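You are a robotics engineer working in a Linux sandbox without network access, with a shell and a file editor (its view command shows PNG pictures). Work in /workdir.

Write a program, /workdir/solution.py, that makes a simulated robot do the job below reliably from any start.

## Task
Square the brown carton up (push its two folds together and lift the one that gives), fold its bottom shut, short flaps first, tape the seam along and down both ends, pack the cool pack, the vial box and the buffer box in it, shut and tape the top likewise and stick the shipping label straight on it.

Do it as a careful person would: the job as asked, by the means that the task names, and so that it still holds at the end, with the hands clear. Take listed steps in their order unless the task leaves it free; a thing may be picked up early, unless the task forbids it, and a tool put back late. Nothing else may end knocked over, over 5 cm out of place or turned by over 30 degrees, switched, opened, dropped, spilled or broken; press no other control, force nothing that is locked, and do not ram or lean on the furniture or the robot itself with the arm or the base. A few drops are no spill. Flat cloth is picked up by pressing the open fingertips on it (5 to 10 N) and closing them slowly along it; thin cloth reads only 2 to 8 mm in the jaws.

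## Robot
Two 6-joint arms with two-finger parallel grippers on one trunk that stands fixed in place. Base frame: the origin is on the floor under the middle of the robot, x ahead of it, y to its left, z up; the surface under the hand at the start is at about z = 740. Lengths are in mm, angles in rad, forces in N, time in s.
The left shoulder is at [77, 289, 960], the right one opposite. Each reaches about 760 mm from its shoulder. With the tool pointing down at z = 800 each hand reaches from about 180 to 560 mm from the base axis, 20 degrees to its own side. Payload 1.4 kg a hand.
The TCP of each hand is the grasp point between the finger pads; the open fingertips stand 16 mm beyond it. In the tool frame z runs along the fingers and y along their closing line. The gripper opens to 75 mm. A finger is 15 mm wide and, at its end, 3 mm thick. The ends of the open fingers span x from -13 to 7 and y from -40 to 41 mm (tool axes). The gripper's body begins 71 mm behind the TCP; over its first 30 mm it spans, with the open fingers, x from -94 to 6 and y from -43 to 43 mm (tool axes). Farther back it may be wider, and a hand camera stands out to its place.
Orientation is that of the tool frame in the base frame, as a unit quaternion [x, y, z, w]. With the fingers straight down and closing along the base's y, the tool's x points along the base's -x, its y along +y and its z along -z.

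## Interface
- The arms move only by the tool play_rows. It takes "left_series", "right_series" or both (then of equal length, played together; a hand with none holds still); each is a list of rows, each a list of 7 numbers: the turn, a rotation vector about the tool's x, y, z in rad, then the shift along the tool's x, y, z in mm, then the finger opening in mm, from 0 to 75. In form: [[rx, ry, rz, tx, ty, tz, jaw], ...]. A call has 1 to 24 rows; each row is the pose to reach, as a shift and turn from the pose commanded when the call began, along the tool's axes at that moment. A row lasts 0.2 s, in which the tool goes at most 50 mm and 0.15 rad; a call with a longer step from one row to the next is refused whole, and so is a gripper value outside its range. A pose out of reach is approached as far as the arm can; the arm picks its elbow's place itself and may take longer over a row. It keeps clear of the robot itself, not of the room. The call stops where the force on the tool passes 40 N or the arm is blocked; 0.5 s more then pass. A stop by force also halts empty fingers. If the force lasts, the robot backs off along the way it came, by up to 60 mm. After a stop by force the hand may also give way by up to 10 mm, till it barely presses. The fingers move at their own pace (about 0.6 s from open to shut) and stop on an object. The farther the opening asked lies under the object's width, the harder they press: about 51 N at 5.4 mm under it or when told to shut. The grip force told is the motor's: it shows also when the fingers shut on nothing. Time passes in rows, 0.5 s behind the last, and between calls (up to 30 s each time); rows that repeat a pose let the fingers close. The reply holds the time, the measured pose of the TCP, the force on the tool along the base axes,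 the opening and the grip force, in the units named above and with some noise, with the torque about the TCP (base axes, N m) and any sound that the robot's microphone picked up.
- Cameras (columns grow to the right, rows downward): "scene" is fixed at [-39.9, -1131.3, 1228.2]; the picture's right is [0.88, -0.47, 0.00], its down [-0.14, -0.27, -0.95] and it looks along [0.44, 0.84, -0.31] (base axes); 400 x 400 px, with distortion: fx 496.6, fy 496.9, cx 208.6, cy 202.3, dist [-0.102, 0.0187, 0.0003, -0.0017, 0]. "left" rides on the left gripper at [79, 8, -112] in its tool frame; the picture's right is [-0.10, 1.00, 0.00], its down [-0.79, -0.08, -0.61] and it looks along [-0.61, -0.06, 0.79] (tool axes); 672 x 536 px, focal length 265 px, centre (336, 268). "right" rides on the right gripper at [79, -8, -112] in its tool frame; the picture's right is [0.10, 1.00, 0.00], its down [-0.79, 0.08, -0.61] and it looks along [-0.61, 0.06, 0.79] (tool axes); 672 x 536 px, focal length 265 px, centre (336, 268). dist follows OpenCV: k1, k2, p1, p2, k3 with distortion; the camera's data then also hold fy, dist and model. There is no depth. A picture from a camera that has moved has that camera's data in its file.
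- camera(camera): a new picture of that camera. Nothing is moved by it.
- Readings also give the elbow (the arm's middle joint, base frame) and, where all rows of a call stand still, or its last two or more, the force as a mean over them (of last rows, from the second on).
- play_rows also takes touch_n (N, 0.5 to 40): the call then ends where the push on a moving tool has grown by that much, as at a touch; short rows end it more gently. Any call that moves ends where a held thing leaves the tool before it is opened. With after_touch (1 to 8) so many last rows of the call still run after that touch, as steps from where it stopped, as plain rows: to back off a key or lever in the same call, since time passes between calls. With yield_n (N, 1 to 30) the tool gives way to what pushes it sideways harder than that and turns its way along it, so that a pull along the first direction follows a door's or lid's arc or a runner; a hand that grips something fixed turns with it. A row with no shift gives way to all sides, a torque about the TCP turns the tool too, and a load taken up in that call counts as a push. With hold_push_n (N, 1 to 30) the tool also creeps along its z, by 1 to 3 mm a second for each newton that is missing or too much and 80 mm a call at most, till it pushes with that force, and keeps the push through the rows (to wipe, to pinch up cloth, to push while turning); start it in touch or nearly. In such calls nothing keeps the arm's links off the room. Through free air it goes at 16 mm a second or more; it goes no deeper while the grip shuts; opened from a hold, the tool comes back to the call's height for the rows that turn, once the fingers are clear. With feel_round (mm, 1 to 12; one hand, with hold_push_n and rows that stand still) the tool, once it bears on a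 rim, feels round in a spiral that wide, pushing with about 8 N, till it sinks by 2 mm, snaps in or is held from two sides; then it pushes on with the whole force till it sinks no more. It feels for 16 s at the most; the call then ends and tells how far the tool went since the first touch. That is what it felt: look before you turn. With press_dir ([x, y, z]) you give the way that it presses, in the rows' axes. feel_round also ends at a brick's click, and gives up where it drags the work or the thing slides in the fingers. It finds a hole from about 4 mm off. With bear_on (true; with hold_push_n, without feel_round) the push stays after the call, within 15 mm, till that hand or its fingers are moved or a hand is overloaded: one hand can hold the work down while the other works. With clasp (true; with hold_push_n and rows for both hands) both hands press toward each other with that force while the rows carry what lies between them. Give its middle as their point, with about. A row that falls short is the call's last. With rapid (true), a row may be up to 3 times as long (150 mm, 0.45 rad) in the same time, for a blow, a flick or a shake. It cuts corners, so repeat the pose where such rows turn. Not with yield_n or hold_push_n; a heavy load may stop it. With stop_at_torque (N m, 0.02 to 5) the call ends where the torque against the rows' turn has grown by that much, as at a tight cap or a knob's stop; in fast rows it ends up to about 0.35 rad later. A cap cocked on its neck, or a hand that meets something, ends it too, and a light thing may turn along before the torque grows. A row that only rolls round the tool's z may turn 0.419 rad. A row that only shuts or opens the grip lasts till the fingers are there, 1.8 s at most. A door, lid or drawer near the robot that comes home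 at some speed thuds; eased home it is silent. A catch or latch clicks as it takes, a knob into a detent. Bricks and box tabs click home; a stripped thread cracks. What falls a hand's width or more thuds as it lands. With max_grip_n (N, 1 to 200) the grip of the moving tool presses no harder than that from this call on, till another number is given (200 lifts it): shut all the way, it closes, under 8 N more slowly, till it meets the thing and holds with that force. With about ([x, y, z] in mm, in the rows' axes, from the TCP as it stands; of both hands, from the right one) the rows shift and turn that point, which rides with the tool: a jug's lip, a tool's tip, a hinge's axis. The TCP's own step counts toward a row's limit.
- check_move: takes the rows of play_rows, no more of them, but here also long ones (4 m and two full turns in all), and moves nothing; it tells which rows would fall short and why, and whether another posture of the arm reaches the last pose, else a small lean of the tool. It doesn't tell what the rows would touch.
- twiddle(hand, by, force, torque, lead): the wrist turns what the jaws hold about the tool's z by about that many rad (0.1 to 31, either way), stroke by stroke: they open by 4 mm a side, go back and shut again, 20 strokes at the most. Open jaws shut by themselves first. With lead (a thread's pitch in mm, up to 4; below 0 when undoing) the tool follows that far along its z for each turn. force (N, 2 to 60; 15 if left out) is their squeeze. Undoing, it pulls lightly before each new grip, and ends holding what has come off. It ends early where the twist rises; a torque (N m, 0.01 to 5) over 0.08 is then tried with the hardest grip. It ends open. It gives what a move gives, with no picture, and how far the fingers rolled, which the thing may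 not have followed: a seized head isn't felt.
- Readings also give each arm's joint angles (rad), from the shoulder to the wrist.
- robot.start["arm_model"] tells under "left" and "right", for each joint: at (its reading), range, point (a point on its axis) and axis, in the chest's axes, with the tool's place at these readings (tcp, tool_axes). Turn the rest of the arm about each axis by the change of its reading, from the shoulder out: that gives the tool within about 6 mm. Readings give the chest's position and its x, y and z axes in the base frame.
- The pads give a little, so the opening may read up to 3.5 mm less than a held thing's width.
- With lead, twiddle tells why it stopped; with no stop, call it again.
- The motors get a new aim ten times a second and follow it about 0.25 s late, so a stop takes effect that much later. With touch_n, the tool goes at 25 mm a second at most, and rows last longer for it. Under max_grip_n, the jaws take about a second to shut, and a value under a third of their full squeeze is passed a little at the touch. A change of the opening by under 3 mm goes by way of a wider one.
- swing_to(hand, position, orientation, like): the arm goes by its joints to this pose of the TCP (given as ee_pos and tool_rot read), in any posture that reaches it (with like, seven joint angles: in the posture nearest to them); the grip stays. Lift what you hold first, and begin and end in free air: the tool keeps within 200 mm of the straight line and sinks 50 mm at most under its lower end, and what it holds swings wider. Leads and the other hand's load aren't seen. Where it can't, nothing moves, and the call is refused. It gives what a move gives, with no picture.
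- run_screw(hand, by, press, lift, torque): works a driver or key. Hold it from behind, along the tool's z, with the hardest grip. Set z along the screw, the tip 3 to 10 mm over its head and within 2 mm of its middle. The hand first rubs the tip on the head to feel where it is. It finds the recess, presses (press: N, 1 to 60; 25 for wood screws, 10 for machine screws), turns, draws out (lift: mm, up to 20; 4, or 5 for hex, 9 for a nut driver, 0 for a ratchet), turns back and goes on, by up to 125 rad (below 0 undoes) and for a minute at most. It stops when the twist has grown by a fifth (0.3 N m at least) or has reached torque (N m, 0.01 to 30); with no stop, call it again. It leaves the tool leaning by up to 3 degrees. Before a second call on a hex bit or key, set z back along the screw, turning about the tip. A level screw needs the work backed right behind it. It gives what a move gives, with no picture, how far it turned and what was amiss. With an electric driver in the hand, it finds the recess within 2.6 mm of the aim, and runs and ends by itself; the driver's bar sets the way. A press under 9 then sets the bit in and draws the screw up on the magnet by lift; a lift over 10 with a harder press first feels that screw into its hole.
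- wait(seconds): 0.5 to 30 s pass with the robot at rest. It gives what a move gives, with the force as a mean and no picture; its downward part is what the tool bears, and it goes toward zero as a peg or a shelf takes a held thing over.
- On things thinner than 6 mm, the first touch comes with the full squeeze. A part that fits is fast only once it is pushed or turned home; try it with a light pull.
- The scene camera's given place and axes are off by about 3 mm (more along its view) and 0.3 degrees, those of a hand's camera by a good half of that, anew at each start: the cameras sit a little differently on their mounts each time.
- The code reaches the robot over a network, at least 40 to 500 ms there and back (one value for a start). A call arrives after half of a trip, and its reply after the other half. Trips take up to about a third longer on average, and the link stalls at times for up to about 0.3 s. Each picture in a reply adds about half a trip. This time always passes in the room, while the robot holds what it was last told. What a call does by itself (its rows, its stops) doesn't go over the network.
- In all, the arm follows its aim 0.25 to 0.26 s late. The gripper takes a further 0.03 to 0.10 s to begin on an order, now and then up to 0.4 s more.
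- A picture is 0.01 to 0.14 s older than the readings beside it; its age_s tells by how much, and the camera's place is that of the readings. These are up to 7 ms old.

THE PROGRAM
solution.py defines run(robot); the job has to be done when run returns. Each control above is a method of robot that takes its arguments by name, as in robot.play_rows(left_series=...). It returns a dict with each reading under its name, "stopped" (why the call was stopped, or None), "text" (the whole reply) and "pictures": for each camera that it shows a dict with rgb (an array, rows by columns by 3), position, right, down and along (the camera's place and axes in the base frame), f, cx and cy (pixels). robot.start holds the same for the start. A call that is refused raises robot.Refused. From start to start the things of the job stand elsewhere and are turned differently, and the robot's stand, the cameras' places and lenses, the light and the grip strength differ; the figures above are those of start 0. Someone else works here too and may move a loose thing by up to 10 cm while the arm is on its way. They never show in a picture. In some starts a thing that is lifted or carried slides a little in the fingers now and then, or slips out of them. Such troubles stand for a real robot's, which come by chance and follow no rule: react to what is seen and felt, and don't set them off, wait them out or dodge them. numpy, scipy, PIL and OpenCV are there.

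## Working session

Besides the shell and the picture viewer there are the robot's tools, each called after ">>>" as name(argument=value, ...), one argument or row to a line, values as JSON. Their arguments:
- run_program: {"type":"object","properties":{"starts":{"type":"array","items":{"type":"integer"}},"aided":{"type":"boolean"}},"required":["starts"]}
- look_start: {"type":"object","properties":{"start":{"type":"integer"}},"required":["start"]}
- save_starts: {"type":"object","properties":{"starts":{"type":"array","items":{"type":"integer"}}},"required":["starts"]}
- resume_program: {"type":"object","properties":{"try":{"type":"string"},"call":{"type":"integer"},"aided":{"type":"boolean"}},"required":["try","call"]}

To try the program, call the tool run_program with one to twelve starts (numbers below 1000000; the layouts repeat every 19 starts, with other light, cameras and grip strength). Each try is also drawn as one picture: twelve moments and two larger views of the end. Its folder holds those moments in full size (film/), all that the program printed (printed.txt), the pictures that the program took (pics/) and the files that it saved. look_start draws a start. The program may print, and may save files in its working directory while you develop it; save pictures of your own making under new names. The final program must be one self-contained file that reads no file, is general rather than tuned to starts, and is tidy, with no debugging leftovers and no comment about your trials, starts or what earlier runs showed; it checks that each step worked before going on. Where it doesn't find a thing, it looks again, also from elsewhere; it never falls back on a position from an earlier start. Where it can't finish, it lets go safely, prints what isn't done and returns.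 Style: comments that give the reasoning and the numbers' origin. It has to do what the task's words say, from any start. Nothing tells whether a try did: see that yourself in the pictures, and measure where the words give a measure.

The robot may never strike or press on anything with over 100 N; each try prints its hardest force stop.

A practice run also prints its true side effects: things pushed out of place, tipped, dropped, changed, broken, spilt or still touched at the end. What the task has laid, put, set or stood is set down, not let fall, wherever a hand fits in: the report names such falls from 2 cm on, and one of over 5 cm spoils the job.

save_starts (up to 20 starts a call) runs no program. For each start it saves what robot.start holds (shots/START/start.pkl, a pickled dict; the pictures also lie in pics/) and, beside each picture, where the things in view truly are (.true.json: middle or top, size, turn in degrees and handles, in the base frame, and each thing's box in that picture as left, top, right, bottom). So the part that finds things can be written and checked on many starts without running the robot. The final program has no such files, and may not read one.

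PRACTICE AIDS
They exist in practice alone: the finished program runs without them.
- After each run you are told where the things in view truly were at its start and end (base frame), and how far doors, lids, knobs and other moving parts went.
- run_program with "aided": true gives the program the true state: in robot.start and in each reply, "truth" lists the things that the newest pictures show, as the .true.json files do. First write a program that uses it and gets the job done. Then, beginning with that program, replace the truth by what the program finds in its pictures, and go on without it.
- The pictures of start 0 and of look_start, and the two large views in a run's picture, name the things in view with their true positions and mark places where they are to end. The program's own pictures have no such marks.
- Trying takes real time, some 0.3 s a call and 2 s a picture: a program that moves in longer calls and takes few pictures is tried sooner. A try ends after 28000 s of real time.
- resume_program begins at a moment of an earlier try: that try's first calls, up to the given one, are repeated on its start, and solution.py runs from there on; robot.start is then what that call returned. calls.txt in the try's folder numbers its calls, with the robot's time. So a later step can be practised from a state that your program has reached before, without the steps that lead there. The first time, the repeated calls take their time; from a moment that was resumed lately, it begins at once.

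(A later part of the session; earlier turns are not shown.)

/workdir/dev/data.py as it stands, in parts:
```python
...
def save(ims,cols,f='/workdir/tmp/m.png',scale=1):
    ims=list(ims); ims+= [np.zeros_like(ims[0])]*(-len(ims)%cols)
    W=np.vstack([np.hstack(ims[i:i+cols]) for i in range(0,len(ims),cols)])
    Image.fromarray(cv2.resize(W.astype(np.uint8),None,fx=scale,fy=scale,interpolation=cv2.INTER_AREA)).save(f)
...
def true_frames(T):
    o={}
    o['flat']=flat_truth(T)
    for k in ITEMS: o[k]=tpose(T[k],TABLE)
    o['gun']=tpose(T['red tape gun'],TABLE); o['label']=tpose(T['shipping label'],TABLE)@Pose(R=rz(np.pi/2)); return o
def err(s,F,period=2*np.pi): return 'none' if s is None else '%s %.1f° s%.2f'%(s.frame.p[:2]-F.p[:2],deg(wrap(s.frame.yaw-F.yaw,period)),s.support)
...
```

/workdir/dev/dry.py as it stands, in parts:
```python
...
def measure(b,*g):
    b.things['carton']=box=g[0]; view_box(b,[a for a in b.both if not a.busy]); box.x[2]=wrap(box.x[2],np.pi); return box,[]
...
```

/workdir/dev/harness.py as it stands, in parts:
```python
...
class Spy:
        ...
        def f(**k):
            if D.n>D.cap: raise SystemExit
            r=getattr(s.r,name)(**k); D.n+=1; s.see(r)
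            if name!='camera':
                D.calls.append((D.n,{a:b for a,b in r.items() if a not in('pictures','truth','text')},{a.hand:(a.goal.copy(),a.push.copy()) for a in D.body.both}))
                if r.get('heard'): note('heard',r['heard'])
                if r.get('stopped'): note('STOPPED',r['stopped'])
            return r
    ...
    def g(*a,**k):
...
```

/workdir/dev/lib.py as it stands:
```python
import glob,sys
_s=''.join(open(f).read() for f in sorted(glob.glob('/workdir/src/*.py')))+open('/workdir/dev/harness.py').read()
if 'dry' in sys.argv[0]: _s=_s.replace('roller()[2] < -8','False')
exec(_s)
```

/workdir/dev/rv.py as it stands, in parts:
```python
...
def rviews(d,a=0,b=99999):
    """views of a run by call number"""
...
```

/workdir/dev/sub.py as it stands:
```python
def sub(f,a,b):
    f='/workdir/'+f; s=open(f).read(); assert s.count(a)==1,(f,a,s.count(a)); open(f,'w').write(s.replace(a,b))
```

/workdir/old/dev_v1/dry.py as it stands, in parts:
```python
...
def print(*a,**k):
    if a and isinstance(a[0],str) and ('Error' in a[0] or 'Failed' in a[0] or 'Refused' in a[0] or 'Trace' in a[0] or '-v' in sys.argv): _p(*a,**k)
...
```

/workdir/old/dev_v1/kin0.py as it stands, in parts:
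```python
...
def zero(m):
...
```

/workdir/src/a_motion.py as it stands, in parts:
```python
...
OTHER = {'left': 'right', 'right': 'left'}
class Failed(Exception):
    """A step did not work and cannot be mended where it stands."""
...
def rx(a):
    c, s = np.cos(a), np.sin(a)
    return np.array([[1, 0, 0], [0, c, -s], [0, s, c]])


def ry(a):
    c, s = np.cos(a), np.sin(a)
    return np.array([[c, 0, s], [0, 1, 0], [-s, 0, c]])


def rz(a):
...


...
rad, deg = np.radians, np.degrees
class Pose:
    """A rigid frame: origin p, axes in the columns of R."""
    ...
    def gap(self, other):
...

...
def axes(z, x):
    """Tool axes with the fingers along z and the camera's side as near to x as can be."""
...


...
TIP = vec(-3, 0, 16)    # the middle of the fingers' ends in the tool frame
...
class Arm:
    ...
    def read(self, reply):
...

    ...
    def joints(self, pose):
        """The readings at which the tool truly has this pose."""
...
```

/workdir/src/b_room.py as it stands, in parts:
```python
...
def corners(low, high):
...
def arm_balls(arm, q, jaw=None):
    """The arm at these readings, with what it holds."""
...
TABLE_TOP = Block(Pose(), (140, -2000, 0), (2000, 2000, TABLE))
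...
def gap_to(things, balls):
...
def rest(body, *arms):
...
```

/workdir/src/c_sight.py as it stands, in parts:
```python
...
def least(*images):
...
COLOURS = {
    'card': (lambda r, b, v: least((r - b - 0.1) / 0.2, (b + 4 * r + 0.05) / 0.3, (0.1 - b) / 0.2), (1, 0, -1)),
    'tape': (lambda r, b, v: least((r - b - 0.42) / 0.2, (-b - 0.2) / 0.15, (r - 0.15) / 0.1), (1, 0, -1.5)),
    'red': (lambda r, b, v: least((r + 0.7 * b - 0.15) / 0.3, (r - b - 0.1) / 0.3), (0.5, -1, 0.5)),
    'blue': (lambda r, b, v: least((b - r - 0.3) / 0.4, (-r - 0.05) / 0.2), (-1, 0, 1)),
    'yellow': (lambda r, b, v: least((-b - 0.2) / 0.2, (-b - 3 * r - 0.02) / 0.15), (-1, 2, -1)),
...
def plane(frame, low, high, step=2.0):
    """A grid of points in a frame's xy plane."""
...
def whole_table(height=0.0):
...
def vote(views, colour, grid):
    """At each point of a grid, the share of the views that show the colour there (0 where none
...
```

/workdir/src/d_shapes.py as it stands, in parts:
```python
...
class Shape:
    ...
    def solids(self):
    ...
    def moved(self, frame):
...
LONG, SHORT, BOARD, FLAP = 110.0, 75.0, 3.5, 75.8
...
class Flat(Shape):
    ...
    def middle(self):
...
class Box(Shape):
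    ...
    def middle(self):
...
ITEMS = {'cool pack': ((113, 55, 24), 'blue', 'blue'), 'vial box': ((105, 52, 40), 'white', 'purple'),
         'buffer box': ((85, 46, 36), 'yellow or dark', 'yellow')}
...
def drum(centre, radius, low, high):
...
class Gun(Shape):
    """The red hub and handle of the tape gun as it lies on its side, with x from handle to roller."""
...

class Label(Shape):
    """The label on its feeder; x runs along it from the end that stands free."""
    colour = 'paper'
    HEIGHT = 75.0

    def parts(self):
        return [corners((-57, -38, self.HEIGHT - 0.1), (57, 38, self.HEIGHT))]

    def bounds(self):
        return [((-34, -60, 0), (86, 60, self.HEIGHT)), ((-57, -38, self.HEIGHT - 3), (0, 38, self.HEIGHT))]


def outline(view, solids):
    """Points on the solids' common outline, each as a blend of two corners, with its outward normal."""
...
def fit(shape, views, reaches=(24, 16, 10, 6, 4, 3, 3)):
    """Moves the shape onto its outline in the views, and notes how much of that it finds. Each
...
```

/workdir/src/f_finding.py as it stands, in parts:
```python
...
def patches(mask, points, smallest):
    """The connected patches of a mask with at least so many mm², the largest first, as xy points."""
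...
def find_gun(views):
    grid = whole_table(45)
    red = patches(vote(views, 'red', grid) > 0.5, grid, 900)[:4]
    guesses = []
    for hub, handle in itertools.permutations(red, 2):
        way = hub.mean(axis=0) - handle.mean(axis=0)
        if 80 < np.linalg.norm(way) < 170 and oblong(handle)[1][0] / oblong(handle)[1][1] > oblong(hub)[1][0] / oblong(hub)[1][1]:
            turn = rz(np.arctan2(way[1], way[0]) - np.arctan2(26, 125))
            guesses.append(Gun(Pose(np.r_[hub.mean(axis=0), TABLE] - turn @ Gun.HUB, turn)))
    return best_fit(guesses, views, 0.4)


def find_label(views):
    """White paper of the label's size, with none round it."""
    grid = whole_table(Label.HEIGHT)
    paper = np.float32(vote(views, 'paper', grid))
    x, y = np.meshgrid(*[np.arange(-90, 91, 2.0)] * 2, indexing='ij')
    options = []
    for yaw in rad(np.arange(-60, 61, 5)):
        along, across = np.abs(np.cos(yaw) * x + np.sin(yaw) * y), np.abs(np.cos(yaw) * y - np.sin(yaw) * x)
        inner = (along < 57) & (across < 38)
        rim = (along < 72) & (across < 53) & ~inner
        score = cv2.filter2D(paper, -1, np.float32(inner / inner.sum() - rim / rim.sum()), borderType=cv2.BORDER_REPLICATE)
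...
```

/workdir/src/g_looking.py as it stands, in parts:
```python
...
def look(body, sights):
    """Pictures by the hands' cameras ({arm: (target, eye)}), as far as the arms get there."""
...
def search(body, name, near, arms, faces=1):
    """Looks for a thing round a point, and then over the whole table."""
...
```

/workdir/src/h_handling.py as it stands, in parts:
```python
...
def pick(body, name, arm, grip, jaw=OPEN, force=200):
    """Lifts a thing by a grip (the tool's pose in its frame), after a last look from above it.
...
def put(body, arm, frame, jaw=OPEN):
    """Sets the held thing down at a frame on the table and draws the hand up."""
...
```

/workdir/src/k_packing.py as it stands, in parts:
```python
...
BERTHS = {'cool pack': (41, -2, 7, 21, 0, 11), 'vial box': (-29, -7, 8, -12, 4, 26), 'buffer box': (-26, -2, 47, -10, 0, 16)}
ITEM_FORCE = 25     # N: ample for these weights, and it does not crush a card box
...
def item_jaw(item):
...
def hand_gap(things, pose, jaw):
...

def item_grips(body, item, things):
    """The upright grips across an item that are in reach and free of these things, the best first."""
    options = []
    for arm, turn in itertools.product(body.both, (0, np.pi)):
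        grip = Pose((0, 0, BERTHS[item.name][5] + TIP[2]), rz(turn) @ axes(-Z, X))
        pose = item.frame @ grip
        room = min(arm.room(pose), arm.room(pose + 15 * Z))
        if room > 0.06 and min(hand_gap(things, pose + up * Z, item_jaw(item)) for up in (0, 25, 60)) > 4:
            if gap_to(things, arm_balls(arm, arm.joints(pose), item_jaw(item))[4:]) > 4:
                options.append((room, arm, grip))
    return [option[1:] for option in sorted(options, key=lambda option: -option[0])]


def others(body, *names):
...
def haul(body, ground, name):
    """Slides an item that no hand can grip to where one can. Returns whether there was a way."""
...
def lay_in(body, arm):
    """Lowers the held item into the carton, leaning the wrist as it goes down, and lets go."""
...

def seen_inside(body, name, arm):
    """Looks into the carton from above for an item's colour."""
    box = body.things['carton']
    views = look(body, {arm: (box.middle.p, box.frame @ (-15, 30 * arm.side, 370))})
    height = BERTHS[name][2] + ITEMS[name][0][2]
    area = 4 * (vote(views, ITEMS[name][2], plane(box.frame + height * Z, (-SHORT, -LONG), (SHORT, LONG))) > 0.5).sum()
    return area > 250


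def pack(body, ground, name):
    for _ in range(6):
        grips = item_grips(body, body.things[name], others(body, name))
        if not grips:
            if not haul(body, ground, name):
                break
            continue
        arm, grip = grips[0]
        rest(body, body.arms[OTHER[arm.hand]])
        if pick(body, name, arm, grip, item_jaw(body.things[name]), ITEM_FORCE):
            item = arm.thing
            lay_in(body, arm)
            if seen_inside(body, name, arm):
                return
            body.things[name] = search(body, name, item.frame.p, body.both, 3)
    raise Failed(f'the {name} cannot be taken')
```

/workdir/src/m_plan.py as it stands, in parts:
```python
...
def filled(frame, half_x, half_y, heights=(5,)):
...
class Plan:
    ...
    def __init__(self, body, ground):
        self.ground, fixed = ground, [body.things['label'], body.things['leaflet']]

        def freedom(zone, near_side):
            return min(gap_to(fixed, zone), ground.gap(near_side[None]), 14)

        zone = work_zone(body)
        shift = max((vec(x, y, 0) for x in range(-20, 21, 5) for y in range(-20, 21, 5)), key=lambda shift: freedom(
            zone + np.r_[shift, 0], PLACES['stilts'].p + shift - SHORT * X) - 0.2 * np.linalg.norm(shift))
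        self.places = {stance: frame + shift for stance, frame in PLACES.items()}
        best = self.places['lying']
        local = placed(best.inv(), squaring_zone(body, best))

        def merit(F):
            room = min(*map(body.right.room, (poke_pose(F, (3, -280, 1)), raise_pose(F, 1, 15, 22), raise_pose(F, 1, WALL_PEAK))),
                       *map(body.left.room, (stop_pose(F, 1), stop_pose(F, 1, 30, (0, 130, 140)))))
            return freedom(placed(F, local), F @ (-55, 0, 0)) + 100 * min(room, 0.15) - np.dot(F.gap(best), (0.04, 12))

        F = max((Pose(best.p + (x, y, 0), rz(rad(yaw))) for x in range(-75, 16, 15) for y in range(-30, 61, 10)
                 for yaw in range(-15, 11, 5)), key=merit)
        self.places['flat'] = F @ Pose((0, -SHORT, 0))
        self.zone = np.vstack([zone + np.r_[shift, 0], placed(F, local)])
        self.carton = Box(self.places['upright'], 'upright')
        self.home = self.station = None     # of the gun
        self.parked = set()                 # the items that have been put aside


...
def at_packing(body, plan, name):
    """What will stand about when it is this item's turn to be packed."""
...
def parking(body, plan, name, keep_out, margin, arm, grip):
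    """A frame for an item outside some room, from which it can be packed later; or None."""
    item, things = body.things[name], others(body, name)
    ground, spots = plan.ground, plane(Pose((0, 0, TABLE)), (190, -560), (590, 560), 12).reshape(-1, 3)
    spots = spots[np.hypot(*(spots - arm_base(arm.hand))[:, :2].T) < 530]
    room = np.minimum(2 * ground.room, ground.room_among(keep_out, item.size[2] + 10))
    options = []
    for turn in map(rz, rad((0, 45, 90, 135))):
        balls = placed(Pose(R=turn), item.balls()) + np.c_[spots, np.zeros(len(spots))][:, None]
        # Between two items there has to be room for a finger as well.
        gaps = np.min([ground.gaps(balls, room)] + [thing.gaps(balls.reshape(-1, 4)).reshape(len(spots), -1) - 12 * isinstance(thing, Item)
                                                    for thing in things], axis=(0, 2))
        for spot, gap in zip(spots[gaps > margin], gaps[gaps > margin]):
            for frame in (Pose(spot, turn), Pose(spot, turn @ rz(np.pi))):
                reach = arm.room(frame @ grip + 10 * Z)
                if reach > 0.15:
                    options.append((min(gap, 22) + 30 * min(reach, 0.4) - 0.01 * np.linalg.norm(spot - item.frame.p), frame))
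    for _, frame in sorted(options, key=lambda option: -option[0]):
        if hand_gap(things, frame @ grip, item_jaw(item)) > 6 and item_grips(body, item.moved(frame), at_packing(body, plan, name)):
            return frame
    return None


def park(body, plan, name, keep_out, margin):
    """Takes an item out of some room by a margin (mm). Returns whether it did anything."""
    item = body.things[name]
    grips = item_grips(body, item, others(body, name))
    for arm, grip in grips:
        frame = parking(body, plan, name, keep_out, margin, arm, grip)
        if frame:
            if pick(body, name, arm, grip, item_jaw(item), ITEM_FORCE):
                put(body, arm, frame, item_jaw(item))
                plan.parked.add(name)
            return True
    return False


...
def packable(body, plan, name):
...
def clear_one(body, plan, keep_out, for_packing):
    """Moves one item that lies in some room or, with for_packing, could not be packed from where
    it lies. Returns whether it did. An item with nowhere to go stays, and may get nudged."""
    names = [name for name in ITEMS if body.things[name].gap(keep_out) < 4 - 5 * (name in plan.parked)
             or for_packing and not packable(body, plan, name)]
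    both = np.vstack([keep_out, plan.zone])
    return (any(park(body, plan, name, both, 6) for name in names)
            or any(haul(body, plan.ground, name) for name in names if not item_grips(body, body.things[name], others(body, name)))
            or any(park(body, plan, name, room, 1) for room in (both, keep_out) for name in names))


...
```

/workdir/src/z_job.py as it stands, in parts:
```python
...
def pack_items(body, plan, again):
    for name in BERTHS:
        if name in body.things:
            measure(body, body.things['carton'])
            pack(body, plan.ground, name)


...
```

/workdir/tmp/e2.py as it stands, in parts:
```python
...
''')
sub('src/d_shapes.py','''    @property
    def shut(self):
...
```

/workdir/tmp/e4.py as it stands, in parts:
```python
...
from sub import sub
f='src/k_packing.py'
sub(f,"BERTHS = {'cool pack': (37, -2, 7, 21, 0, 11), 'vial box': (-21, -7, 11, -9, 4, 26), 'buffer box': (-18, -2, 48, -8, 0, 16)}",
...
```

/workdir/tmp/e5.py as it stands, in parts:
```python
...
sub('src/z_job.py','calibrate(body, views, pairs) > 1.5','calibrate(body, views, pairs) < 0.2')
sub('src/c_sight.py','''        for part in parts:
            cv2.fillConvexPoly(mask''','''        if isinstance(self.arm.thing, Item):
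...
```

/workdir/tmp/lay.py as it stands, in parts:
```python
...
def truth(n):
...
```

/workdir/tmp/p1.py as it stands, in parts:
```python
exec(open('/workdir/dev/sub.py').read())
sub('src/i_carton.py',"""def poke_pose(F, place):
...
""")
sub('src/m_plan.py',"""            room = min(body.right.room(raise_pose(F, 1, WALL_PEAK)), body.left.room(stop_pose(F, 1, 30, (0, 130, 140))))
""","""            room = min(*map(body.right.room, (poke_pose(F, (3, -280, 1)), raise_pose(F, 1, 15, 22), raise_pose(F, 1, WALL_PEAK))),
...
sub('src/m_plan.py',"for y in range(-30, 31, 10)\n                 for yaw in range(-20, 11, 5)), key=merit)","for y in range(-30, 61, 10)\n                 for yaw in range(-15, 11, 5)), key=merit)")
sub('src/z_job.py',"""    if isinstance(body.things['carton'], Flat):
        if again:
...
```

View /workdir/tmp/m.png

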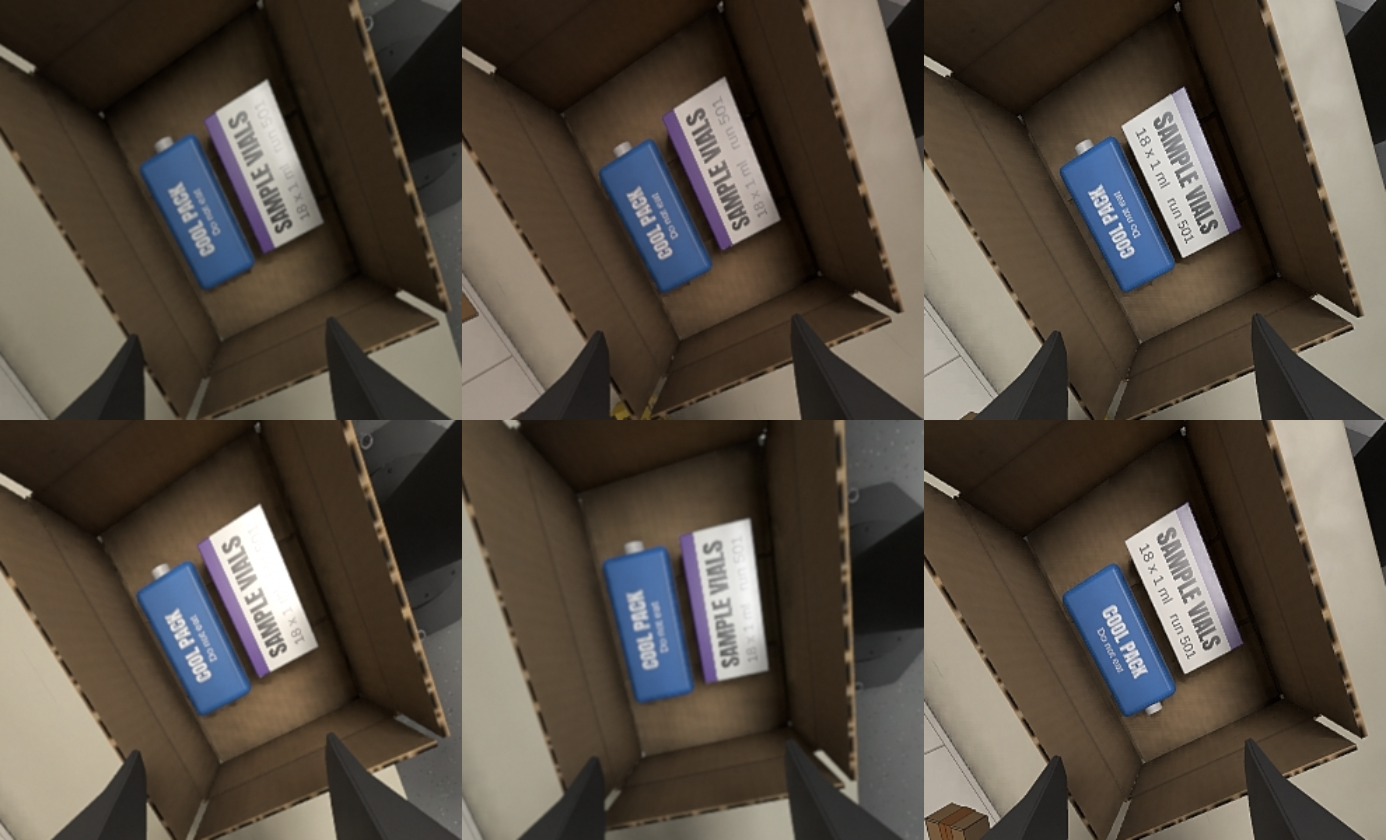

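```bash
cd /workdir && cat > tmp/p2.py <<'E'
exec(open('/workdir/dev/sub.py').read())
sub('src/k_packing.py','''def item_grips(body, item, things):
    """The upright grips across an item that are in reach and free of these things, the best first."""
    options = []
    for arm, turn in itertools.product(body.both, (0, np.pi)):
        grip = Pose((0, 0, BERTHS[item.name][5] + TIP[2]), rz(turn) @ axes(-Z, X))
        pose = item.frame @ grip
        room = min(arm.room(pose), arm.room(pose + 15 * Z))
        if room > 0.06 and min(hand_gap(things, pose + up * Z, item_jaw(item)) for up in (0, 25, 60)) > 4:
            if gap_to(things, arm_balls(arm, arm.joints(pose), item_jaw(item))[4:]) > 4:
                options.append((room, arm, grip))
''','''def item_grips(body, item, things, leans=(0,)):
    """The grips across an item that are in reach and free of these things, the best first. Only
    an upright one fits into the carton; one that leans along the item (degrees) reaches more."""
    options = []
    for arm, turn, lean in itertools.product(body.both, (0, np.pi), leans):
        grip = Pose((0, 0, BERTHS[item.name][5] + TIP[2]), rz(turn) @ ry(rad(lean)) @ axes(-Z, X))
        pose = item.frame @ grip
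        room = min(arm.room(pose), arm.room(pose + 15 * Z))
        if room > 0.06 and min(hand_gap(things, pose + up * Z, item_jaw(item)) for up in (0, 25, 60)) > 4:
            if gap_to([TABLE_TOP, *things], arm_balls(arm, arm.joints(pose), item_jaw(item))[4:]) > 4:
                options.append((room - 0.015 * abs(lean), arm, grip))
''')
sub('src/k_packing.py','''def seen_inside(body, name, arm):
    """Looks into the carton from above for an item's colour."""
    box = body.things['carton']
    views = look(body, {arm: (box.middle.p, box.frame @ (-15, 30 * arm.side, 370))})
    height = BERTHS[name][2] + ITEMS[name][0][2]
    area = 4 * (vote(views, ITEMS[name][2], plane(box.frame + height * Z, (-SHORT, -LONG), (SHORT, LONG))) > 0.5).sum()
    return area > 250


def pack(body, ground, name):
    for _ in range(6):
        grips = item_grips(body, body.things[name], others(body, name))
        if not grips:
            if not haul(body, ground, name):
                break
            continue
        arm, grip = grips[0]
        rest(body, body.arms[OTHER[arm.hand]])
        if pick(body, name, arm, grip, item_jaw(body.things[name]), ITEM_FORCE):
            item = arm.thing
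            lay_in(body, arm)
            if seen_inside(body, name, arm):
                return
            body.things[name] = search(body, name, item.frame.p, body.both, 3)
    raise Failed(f'the {name} cannot be taken')
''','''def seen_inside(body, name, arm):
    """Looks into the carton for an item's colour, and once more from elsewhere, since a glare can
    wash that out. The least areas (mm²) allow for the white print on the other items."""
    colour, least_area = {'cool pack': ('blue', 1000), 'vial box': ('white', 3500), 'buffer box': ('yellow', 200)}[name]
    box = body.things['carton']
    top = plane(box.frame + (BERTHS[name][2] + ITEMS[name][0][2]) * Z, (-SHORT, -LONG), (SHORT, LONG))
    return any(4 * (vote(look(body, {arm: (box.middle.p, box.frame @ (x, y * arm.side, 370))}), colour, top) > 0.5).sum() > least_area
               for x, y in ((-15, 30), (25, 110)))
''')
sub('src/m_plan.py','''        if hand_gap(things, frame @ grip, item_jaw(item)) > 6 and item_grips(body, item.moved(frame), at_packing(body, plan, name)):
            return frame
''','''        if (hand_gap(things, frame @ grip, item_jaw(item)) > 6 and item.moved(frame).gap(keep_out) > margin
                and item_grips(body, item.moved(frame), at_packing(body, plan, name))):
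            return frame
''')
sub('src/m_plan.py','''    grips = item_grips(body, item, others(body, name))
    for arm, grip in grips:
        frame = parking(body, plan, name, keep_out, margin, arm, grip)
        if frame:
            if pick(body, name, arm, grip, item_jaw(item), ITEM_FORCE):
                put(body, arm, frame, item_jaw(item))
                plan.parked.add(name)
            return True
    return False
''','''    for arm, grip in item_grips(body, item, others(body, name), (0, 15, -15, 30, -30))[:4]:
        frame = parking(body, plan, name, keep_out, margin, arm, grip)
        if frame:
            if pick(body, name, arm, grip, item_jaw(item), ITEM_FORCE):
                put(body, arm, frame, item_jaw(item))
                plan.parked.append(name)
            return True
    return False


def pack(body, plan, name, astray):
    """Brings an item into the carton. One that is astray may have fallen into it already."""
    arm, place = body.left, plan.carton.frame.p
    for _ in range(7):
        if astray:
            if seen_inside(body, name, arm):
                body.things.pop(name, None)
                return
            body.things[name] = search(body, name, body.things[name].frame.p if name in body.things else place, body.both, 3)
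        item, astray = body.things[name], False
        grips = item_grips(body, item, others(body, name))
        if grips:
            (arm, grip), place = grips[0], item.frame.p
            rest(body, body.arms[OTHER[arm.hand]])
            astray = pick(body, name, arm, grip, item_jaw(item), ITEM_FORCE)
            if astray:
                lay_in(body, arm)
        elif not haul(body, plan.ground, name) and not park(body, plan, name, filled(plan.carton.frame, SHORT, LONG), 6):
            break
    raise Failed(f'the {name} cannot be taken')
''')
sub('src/m_plan.py','''        self.parked = set()                 # the items that have been put aside
''','''        self.parked, self.packed = [], []   # the names of items, for each time that this was done
''')
sub('src/m_plan.py','''    names = [name for name in ITEMS if body.things[name].gap(keep_out) < 4 - 5 * (name in plan.parked)
             or for_packing and not packable(body, plan, name)]
''','''    names = [name for name in ITEMS if plan.parked.count(name) < 3 and (
        body.things[name].gap(keep_out) < 4 - 7 * (name in plan.parked) or for_packing and not packable(body, plan, name))]
''')
sub('src/z_job.py','''    for name in BERTHS:
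        if name in body.things:
            measure(body, body.things['carton'])
            pack(body, plan.ground, name)
''','''    for name in list(BERTHS)[len(plan.packed):]:
        measure(body, body.things['carton'])
        pack(body, plan, name, again)
        plan.packed.append(name)
        again = False
''')
E
python3 tmp/p2.py; cat > tmp/t21.py <<'E'
exec(open('/workdir/dev/rv.py').read())
V=rviews('076_start1',335,345)
save([cv2.resize(V[n].rgb[a:a+300,b:b+380],None,fx=2,fy=2,interpolation=cv2.INTER_CUBIC)*1.4 for n,a,b in ((335,0,150),(337,0,0),(339,100,0),(343,120,50))],2)
E
python3 tmp/t21.py; grep -n "def save" -A8 dev/data.py dev/lib.py; cat src/l_label.py
```

```text
dev/data.py:15:def save(ims,cols,f='/workdir/tmp/m.png',scale=1):
dev/data.py-16-    ims=list(ims); ims+= [np.zeros_like(ims[0])]*(-len(ims)%cols)
dev/data.py-17-    W=np.vstack([np.hstack(ims[i:i+cols]) for i in range(0,len(ims),cols)])
dev/data.py-18-    Image.fromarray(cv2.resize(W.astype(np.uint8),None,fx=scale,fy=scale,interpolation=cv2.INTER_AREA)).save(f)
dev/data.py-19-def plan_grid(x0=120,x1=800,y0=-760,y1=700,s=2.,z=TABLE):
dev/data.py-20-    A,B=np.meshgrid(np.arange(x1,x0,-s),np.arange(y1,y0,-s),indexing='ij'); return np.dstack([A,B,np.full_like(A,z)])
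dev/data.py-21-def median_ortho(V,G):
dev/data.py-22-    S=[]
dev/data.py-23-    for v in V:


# ----------------------------------------------------------------- labelling

PINCH = 12.0        # how far the fingertips reach onto the label's free end, which stands out by 23 mm
LABEL_X = -35.0     # the middle of the near long flap, so that the label lies flat beside the seam


def pinch_pose(frame, place, pitch=35.0):
    """Fingers along the label and pitched down, one above it and one below."""
    return pointing(frame, place, ry(rad(pitch)) @ axes(X, Y))


def peel_poses(label):
    """Before the label, close before it, at its free end, and pulled up from there."""
    frame, back = label.frame @ Pose((PINCH - 57, 0, Label.HEIGHT)), ry(rad(35)) @ -X
    return [pinch_pose(frame, place) for place in (70 * back + 20 * Z, 35 * back, (-12, 0, 3), (0, 0, 0), (30, 0, 83), (-40, 0, 140))]


def peel(body):
    right = body.right
    for _ in range(3):
        planned = body.things['label']
        label = refind(body, 'label', look_round(body, planned.frame.p + Label.HEIGHT * Z, 230, [right]), [right])
        if label.frame.gap(planned.frame)[0] < 15:
            break
    before, near, under, end, up, away = peel_poses(label)
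    travel(body, {right: before}, 26)
    body.move({right: [near]}, 15)
    body.settle(right)
    body.move({right: [under, end]}, 8)
    body.settle(right)
    body.fingers(right, 0, 5, max_grip_n=200)
    right.pinching = True
    body.move({right: [up]}, 5)
    body.move({right: [away, right.eased(Pose((*away.p[:2], TABLE + 270), away.R))]}, 15)


def unpeel(body):
    """Lays a label that could not be stuck on back on its feeder."""
    right = body.right
    before, near, under, end, up, away = peel_poses(body.things['label'])
    travel(body, {right: away})
    body.move({right: [up, end + 8 * Z]}, 8)
    right.pinching = False
    body.fingers(right, 26)
    body.move({right: [near, before]}, 8)


def stick(body):
    """Lets the hanging label's far end touch the lid and lowers the pinched end round that. The
    left hand holds it down while the right one lets go."""
    left, right = body.both
    lid = body.things['carton'].lid
    frame = lid @ Pose((LABEL_X, 0, 0), rz(np.pi / 2))

    def at(slope, up=0.0):
        """It hangs from the fingers at a slope of 48 degrees, with 101 mm between its ends."""
        return pinch_pose(frame, ry(rad(slope)) @ (-101, 0, 0) + (57, 0, up), np.interp(slope, (10, 48), (31, 35)))

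    def finger(y, up=0.0):
        return pointing(lid, (LABEL_X, y, up), leaning(32))

    travel(body, {right: at(48, 70), left: rest_pose('left')})
    confirm(body, 'carton', right)
    body.move({right: [at(48, 25)]}, 15)
    body.settle(right)
    right.pinching = False      # from its first touch on, the label belongs to the lid
    body.move({right: [at(48, 8)] + [at(slope) for slope in (48, 40, 32, 24, 16, 8, 3)]}, 8)
    body.play({left: route(body, left, finger(60, 70), 0)}, {left: 0})
    body.move({left: [finger(35, 20)]}, 20)
    body.settle(left)
    body.press({left: (TIP, [(finger(y, up), -force * Z) for y, up, force in (
        (35, 10, 0), (35, 3, 0), (35, 0, 2), (35, 0, 6), (35, 0, 6), (35, 0, 2), (35, 10, 0), (20, 14, 0), (5, 12, 0),
        (5, 3, 0), (5, 0, 2), (5, 0, 6), (5, 0, 6))])})
    end = right.meant
    body.move({right: [end + 4 * Z] * 2}, jaws={right: 10})
    body.move({right: [end + lid.R @ (0, -10, 5), end + lid.R @ (0, -25, 6)]}, 4)
    body.move({right: [end + lid.R @ (0, -70, 40)]}, 15)
    body.press({left: (TIP, [(finger(5, up), -force * Z) for up, force in ((0, 2), (5, 0), (20, 0), (50, 0))])})
    rest(body, right)


def smooth(body, frame):
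    """Dabs the label down all over with both fingertips; rubbing would drag it."""
    left = body.left

    def at(along, across, up):
        return pointing(frame, (along, across, up), rz(-np.pi / 2) @ outward(1, 20))

    travel(body, {left: left.eased(at(35, 0, 60)), body.right: rest_pose('right')}, 24)
    body.move({left: [at(35, 0, 16)]}, 20)
    body.settle(left)
    body.press({left: (TIP, [(at(along, across, up), -force * Z)
                             for along, across in ((35, 0), (35, 24), (35, -24), (0, -24), (0, 24), (-15, 0), (-35, 0), (-35, 24), (-35, -24))
                             for up, force in ((14, 0), (4, 0), (0, 3), (0, 7), (0, 7), (0, 2), (14, 0))])})
    body.move({left: [left.eased(left.meant + 50 * Z)]})


def stuck_label(body):
    """The label as it lies on the lid (its frame, x to the left), or None."""
    box, views = measure(body, body.things['carton'])
    label = Label(box.lid @ Pose((LABEL_X, 0, 0), rz(np.pi / 2)))
    label.x[3] = box.lid.p[2] - TABLE - Label.HEIGHT
    label.spread[3] = 2
    return label.frame + Label.HEIGHT * Z if fit(label, views).support > 0.45 else None
```

View /workdir/tmp/m.png

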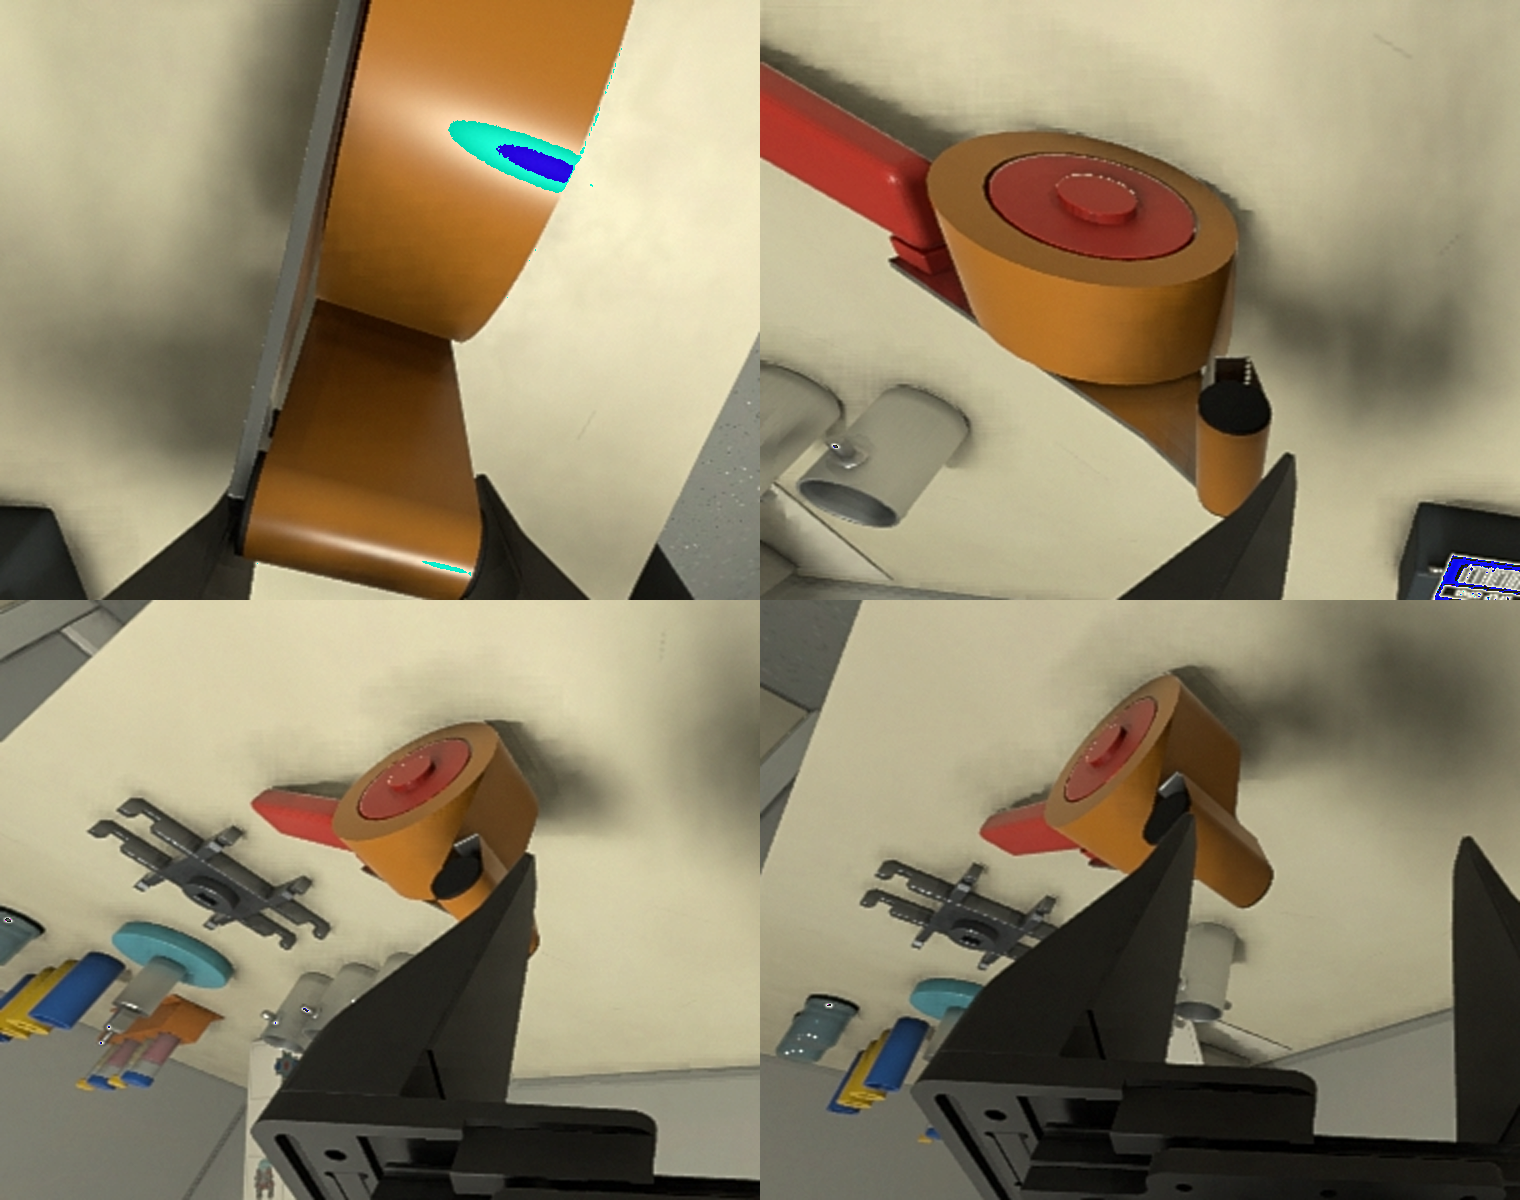

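```bash
cd /workdir && cat > tmp/p3.py <<'E'
exec(open('/workdir/dev/sub.py').read())
sub('src/c_sight.py',"""    'blue': (lambda r, b, v: least((b - r - 0.3)""","""    'red or tape': (lambda r, b, v: np.maximum(COLOURS['red'][0](r, b, v), COLOURS['tape'][0](r, b, v)), (1, -0.6, -0.4)),
    'blue': (lambda r, b, v: least((b - r - 0.3)""")
sub('src/d_shapes.py','''class Label(Shape):''','''class FallenGun(Shape):
    """The roll, handle and roller of a gun that has slipped and come to rest in another way."""
    colour, name, weight, enough = 'red or tape', Gun.name, Gun.weight, 0.45
    PARTS = [drum(Gun.HUB, 55, 4, 54), corners((-152, -27, 13), (-24, -9, 45)), drum(Gun.ROLLER, 11.5, 4, 54)]
    # It rests on its roll or roller together with the handle's end, or on its hub.
    TURNS = {'roll': ry(-rad(21.4)) @ rx(-np.pi / 2), 'roller': ry(-rad(6.9)) @ rx(np.pi / 2), 'hub': rx(np.pi)}

    def __init__(self, frame, rests_on):
        super().__init__(frame)
        self.rests_on, self.lie = rests_on, self.touching(self.TURNS[rests_on])
        self.width, self.balance = Gun.width if rests_on == 'hub' else 32.0, self.lie @ Gun.balance

    @classmethod
    def touching(cls, turn):
        """The gun's own frame, so turned, when its lowest point is at height zero."""
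        points = np.vstack(cls.PARTS + [drum(Gun.HUB, 15, 0, 58)])
        return Pose(-Z * (points @ turn[2]).min(), turn)

    def parts(self):
        return [self.lie @ part for part in self.PARTS]

    def bounds(self):
        return [(part.min(axis=0) - (0, 4, 0), part.max(axis=0) + (0, 4, 0)) for part in self.parts()]


class Label(Shape):''')
sub('src/f_finding.py','''    return best_fit(guesses, views, 0.4)


def find_label''','''    return best_fit(guesses, views, 0.4)


def find_fallen_gun(views):
    grid, guesses = whole_table(35), []
    for frame, (length, width) in map(oblong, patches(vote(views, 'red', grid) > 0.5, grid, 900)[:3]):
        for rests_on, turn in itertools.product(FallenGun.TURNS, (0, np.pi) if length > 2 * width else ()):
            gun = FallenGun(Pose(), rests_on)
            guesses.append(gun.moved(frame @ Pose(R=rz(turn)) @ Pose(gun.lie @ (-88, -18, 29) * (-1, -1, 0))))
    return best_fit(guesses, views, FallenGun.enough, reaches=(30, 24, 16, 10, 6, 4, 3))


def find_label''')
E
python3 tmp/p3.py; cat > tmp/t22.py <<'E'
exec(open('/workdir/dev/rv.py').read())
d=sys.argv[1]; ims=[]
for a in map(int,sys.argv[2:]):
    V=list(rviews(d,a,a+3).values())[:2]
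    grid=whole_table(35); print(a,[(f.p.round(),deg(f.yaw).round(),np.round(s)) for f,s in map(oblong, patches(vote(V, 'red', grid) > 0.5, grid, 900)[:3])])
    def best_fit(G,views,least,**o):
        S=[fit(g,views,**o) for g in G]; print('  ',[(getattr(s,'rests_on','flat'),round(s.support,2)) for s in S]); return max(S,key=lambda s:s.support,default=None)
    find_gun(V); g=find_fallen_gun(V)
    if g: print('  ',g.frame@g.lie@(0,0,29),deg(g.frame.yaw),[{k:t[k] for k in('centre','yaw','tilt')} for t in [V[0].truth.get('red tape gun')] if t])
    for v in V:
        im=v.rgb.copy()
        if g:
            for p in outline(v,g.solids())[1]: cv2.circle(im,(int(p[0]),int(p[1])),1,(0,255,0),-1)
        ims.append(im[:400])
save(ims,2)
E
python3 - <<'E'
import re
s=open('/workdir/tmp/t22.py').read()
print(open('/workdir/dev/lib.py').read()[:600]); print(open('/workdir/dev/data.py').read()[:500])
E
python3 tmp/t22.py 076_start1 337 341 392
```

```text
import glob,sys
_s=''.join(open(f).read() for f in sorted(glob.glob('/workdir/src/*.py')))+open('/workdir/dev/harness.py').read()
if 'dry' in sys.argv[0]: _s=_s.replace('roller()[2] < -8','False')
exec(_s)

exec(open('/workdir/dev/lib.py').read())
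from PIL import Image
class Stub:
    def __init__(s,start): s.start=start
def load(run):
    log=pickle.load(open(f'/workdir/runs/{run}/log.pkl','rb')); S=pickle.load(open(f'/workdir/runs/{run}/shots.pkl','rb'))
    files=[f for f in sorted(glob.glob(f'/workdir/runs/{run}/pics/*.png')) if '/000_' not in f]
    b=Body(Stub(log[0])); V=[]; T={}
    for d in log:
        for t in d.get('truth') or []: T[t['name']]=t
    for v,f in zip(S,files):
        a=b.
337 [(array([ 391., -676.,  740.]), np.float64(41.0), array([119.,  64.])), (array([ 387., -578.,  740.]), np.float64(90.0), array([88., 42.]))]
   [('flat', np.float64(0.29))]
   [('roll', np.float64(0.12)), ('roll', np.float64(0.18)), ('roller', np.float64(0.12)), ('roller', np.float64(0.14)), ('hub', np.float64(0.11)), ('hub', np.float64(0.17))]
   [ 397.  -682.6  788.9] -84.61111956801167 [{'centre': [387.0, -599.0, 789.0], 'yaw': 82.0, 'tilt': 90}]
341 [(array([ 397., -687.,  740.]), np.float64(67.0), array([105.,  69.])), (array([ 383., -576.,  740.]), np.float64(90.0), array([84., 34.]))]
   [('flat', np.float64(0.3))]
   [('roll', np.float64(0.11)), ('roll', np.float64(0.21)), ('roller', np.float64(0.09)), ('roller', np.float64(0.16)), ('hub', np.float64(0.08)), ('hub', np.float64(0.15))]
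   [ 386.4 -683.4  788.9] -90.76482071458986 [{'centre': [387.0, -599.0, 789.0], 'yaw': 82.0, 'tilt': 90}]
392 [(array([ 405., -692.,  740.]), np.float64(69.0), array([95., 74.])), (array([ 385., -584.,  740.]), np.float64(98.0), array([91., 38.]))]
   [('flat', np.float64(0.28))]
   [('roll', np.float64(0.09)), ('roll', np.float64(0.2)), ('roller', np.float64(0.08)), ('roller', np.float64(0.2)), ('hub', np.float64(0.09)), ('hub', np.float64(0.14))]
   [ 403.8 -677.9  785.9] -79.74340914979862 [{'centre': [388.0, -602.0, 789.0], 'yaw': 86.0, 'tilt': 90}]
```

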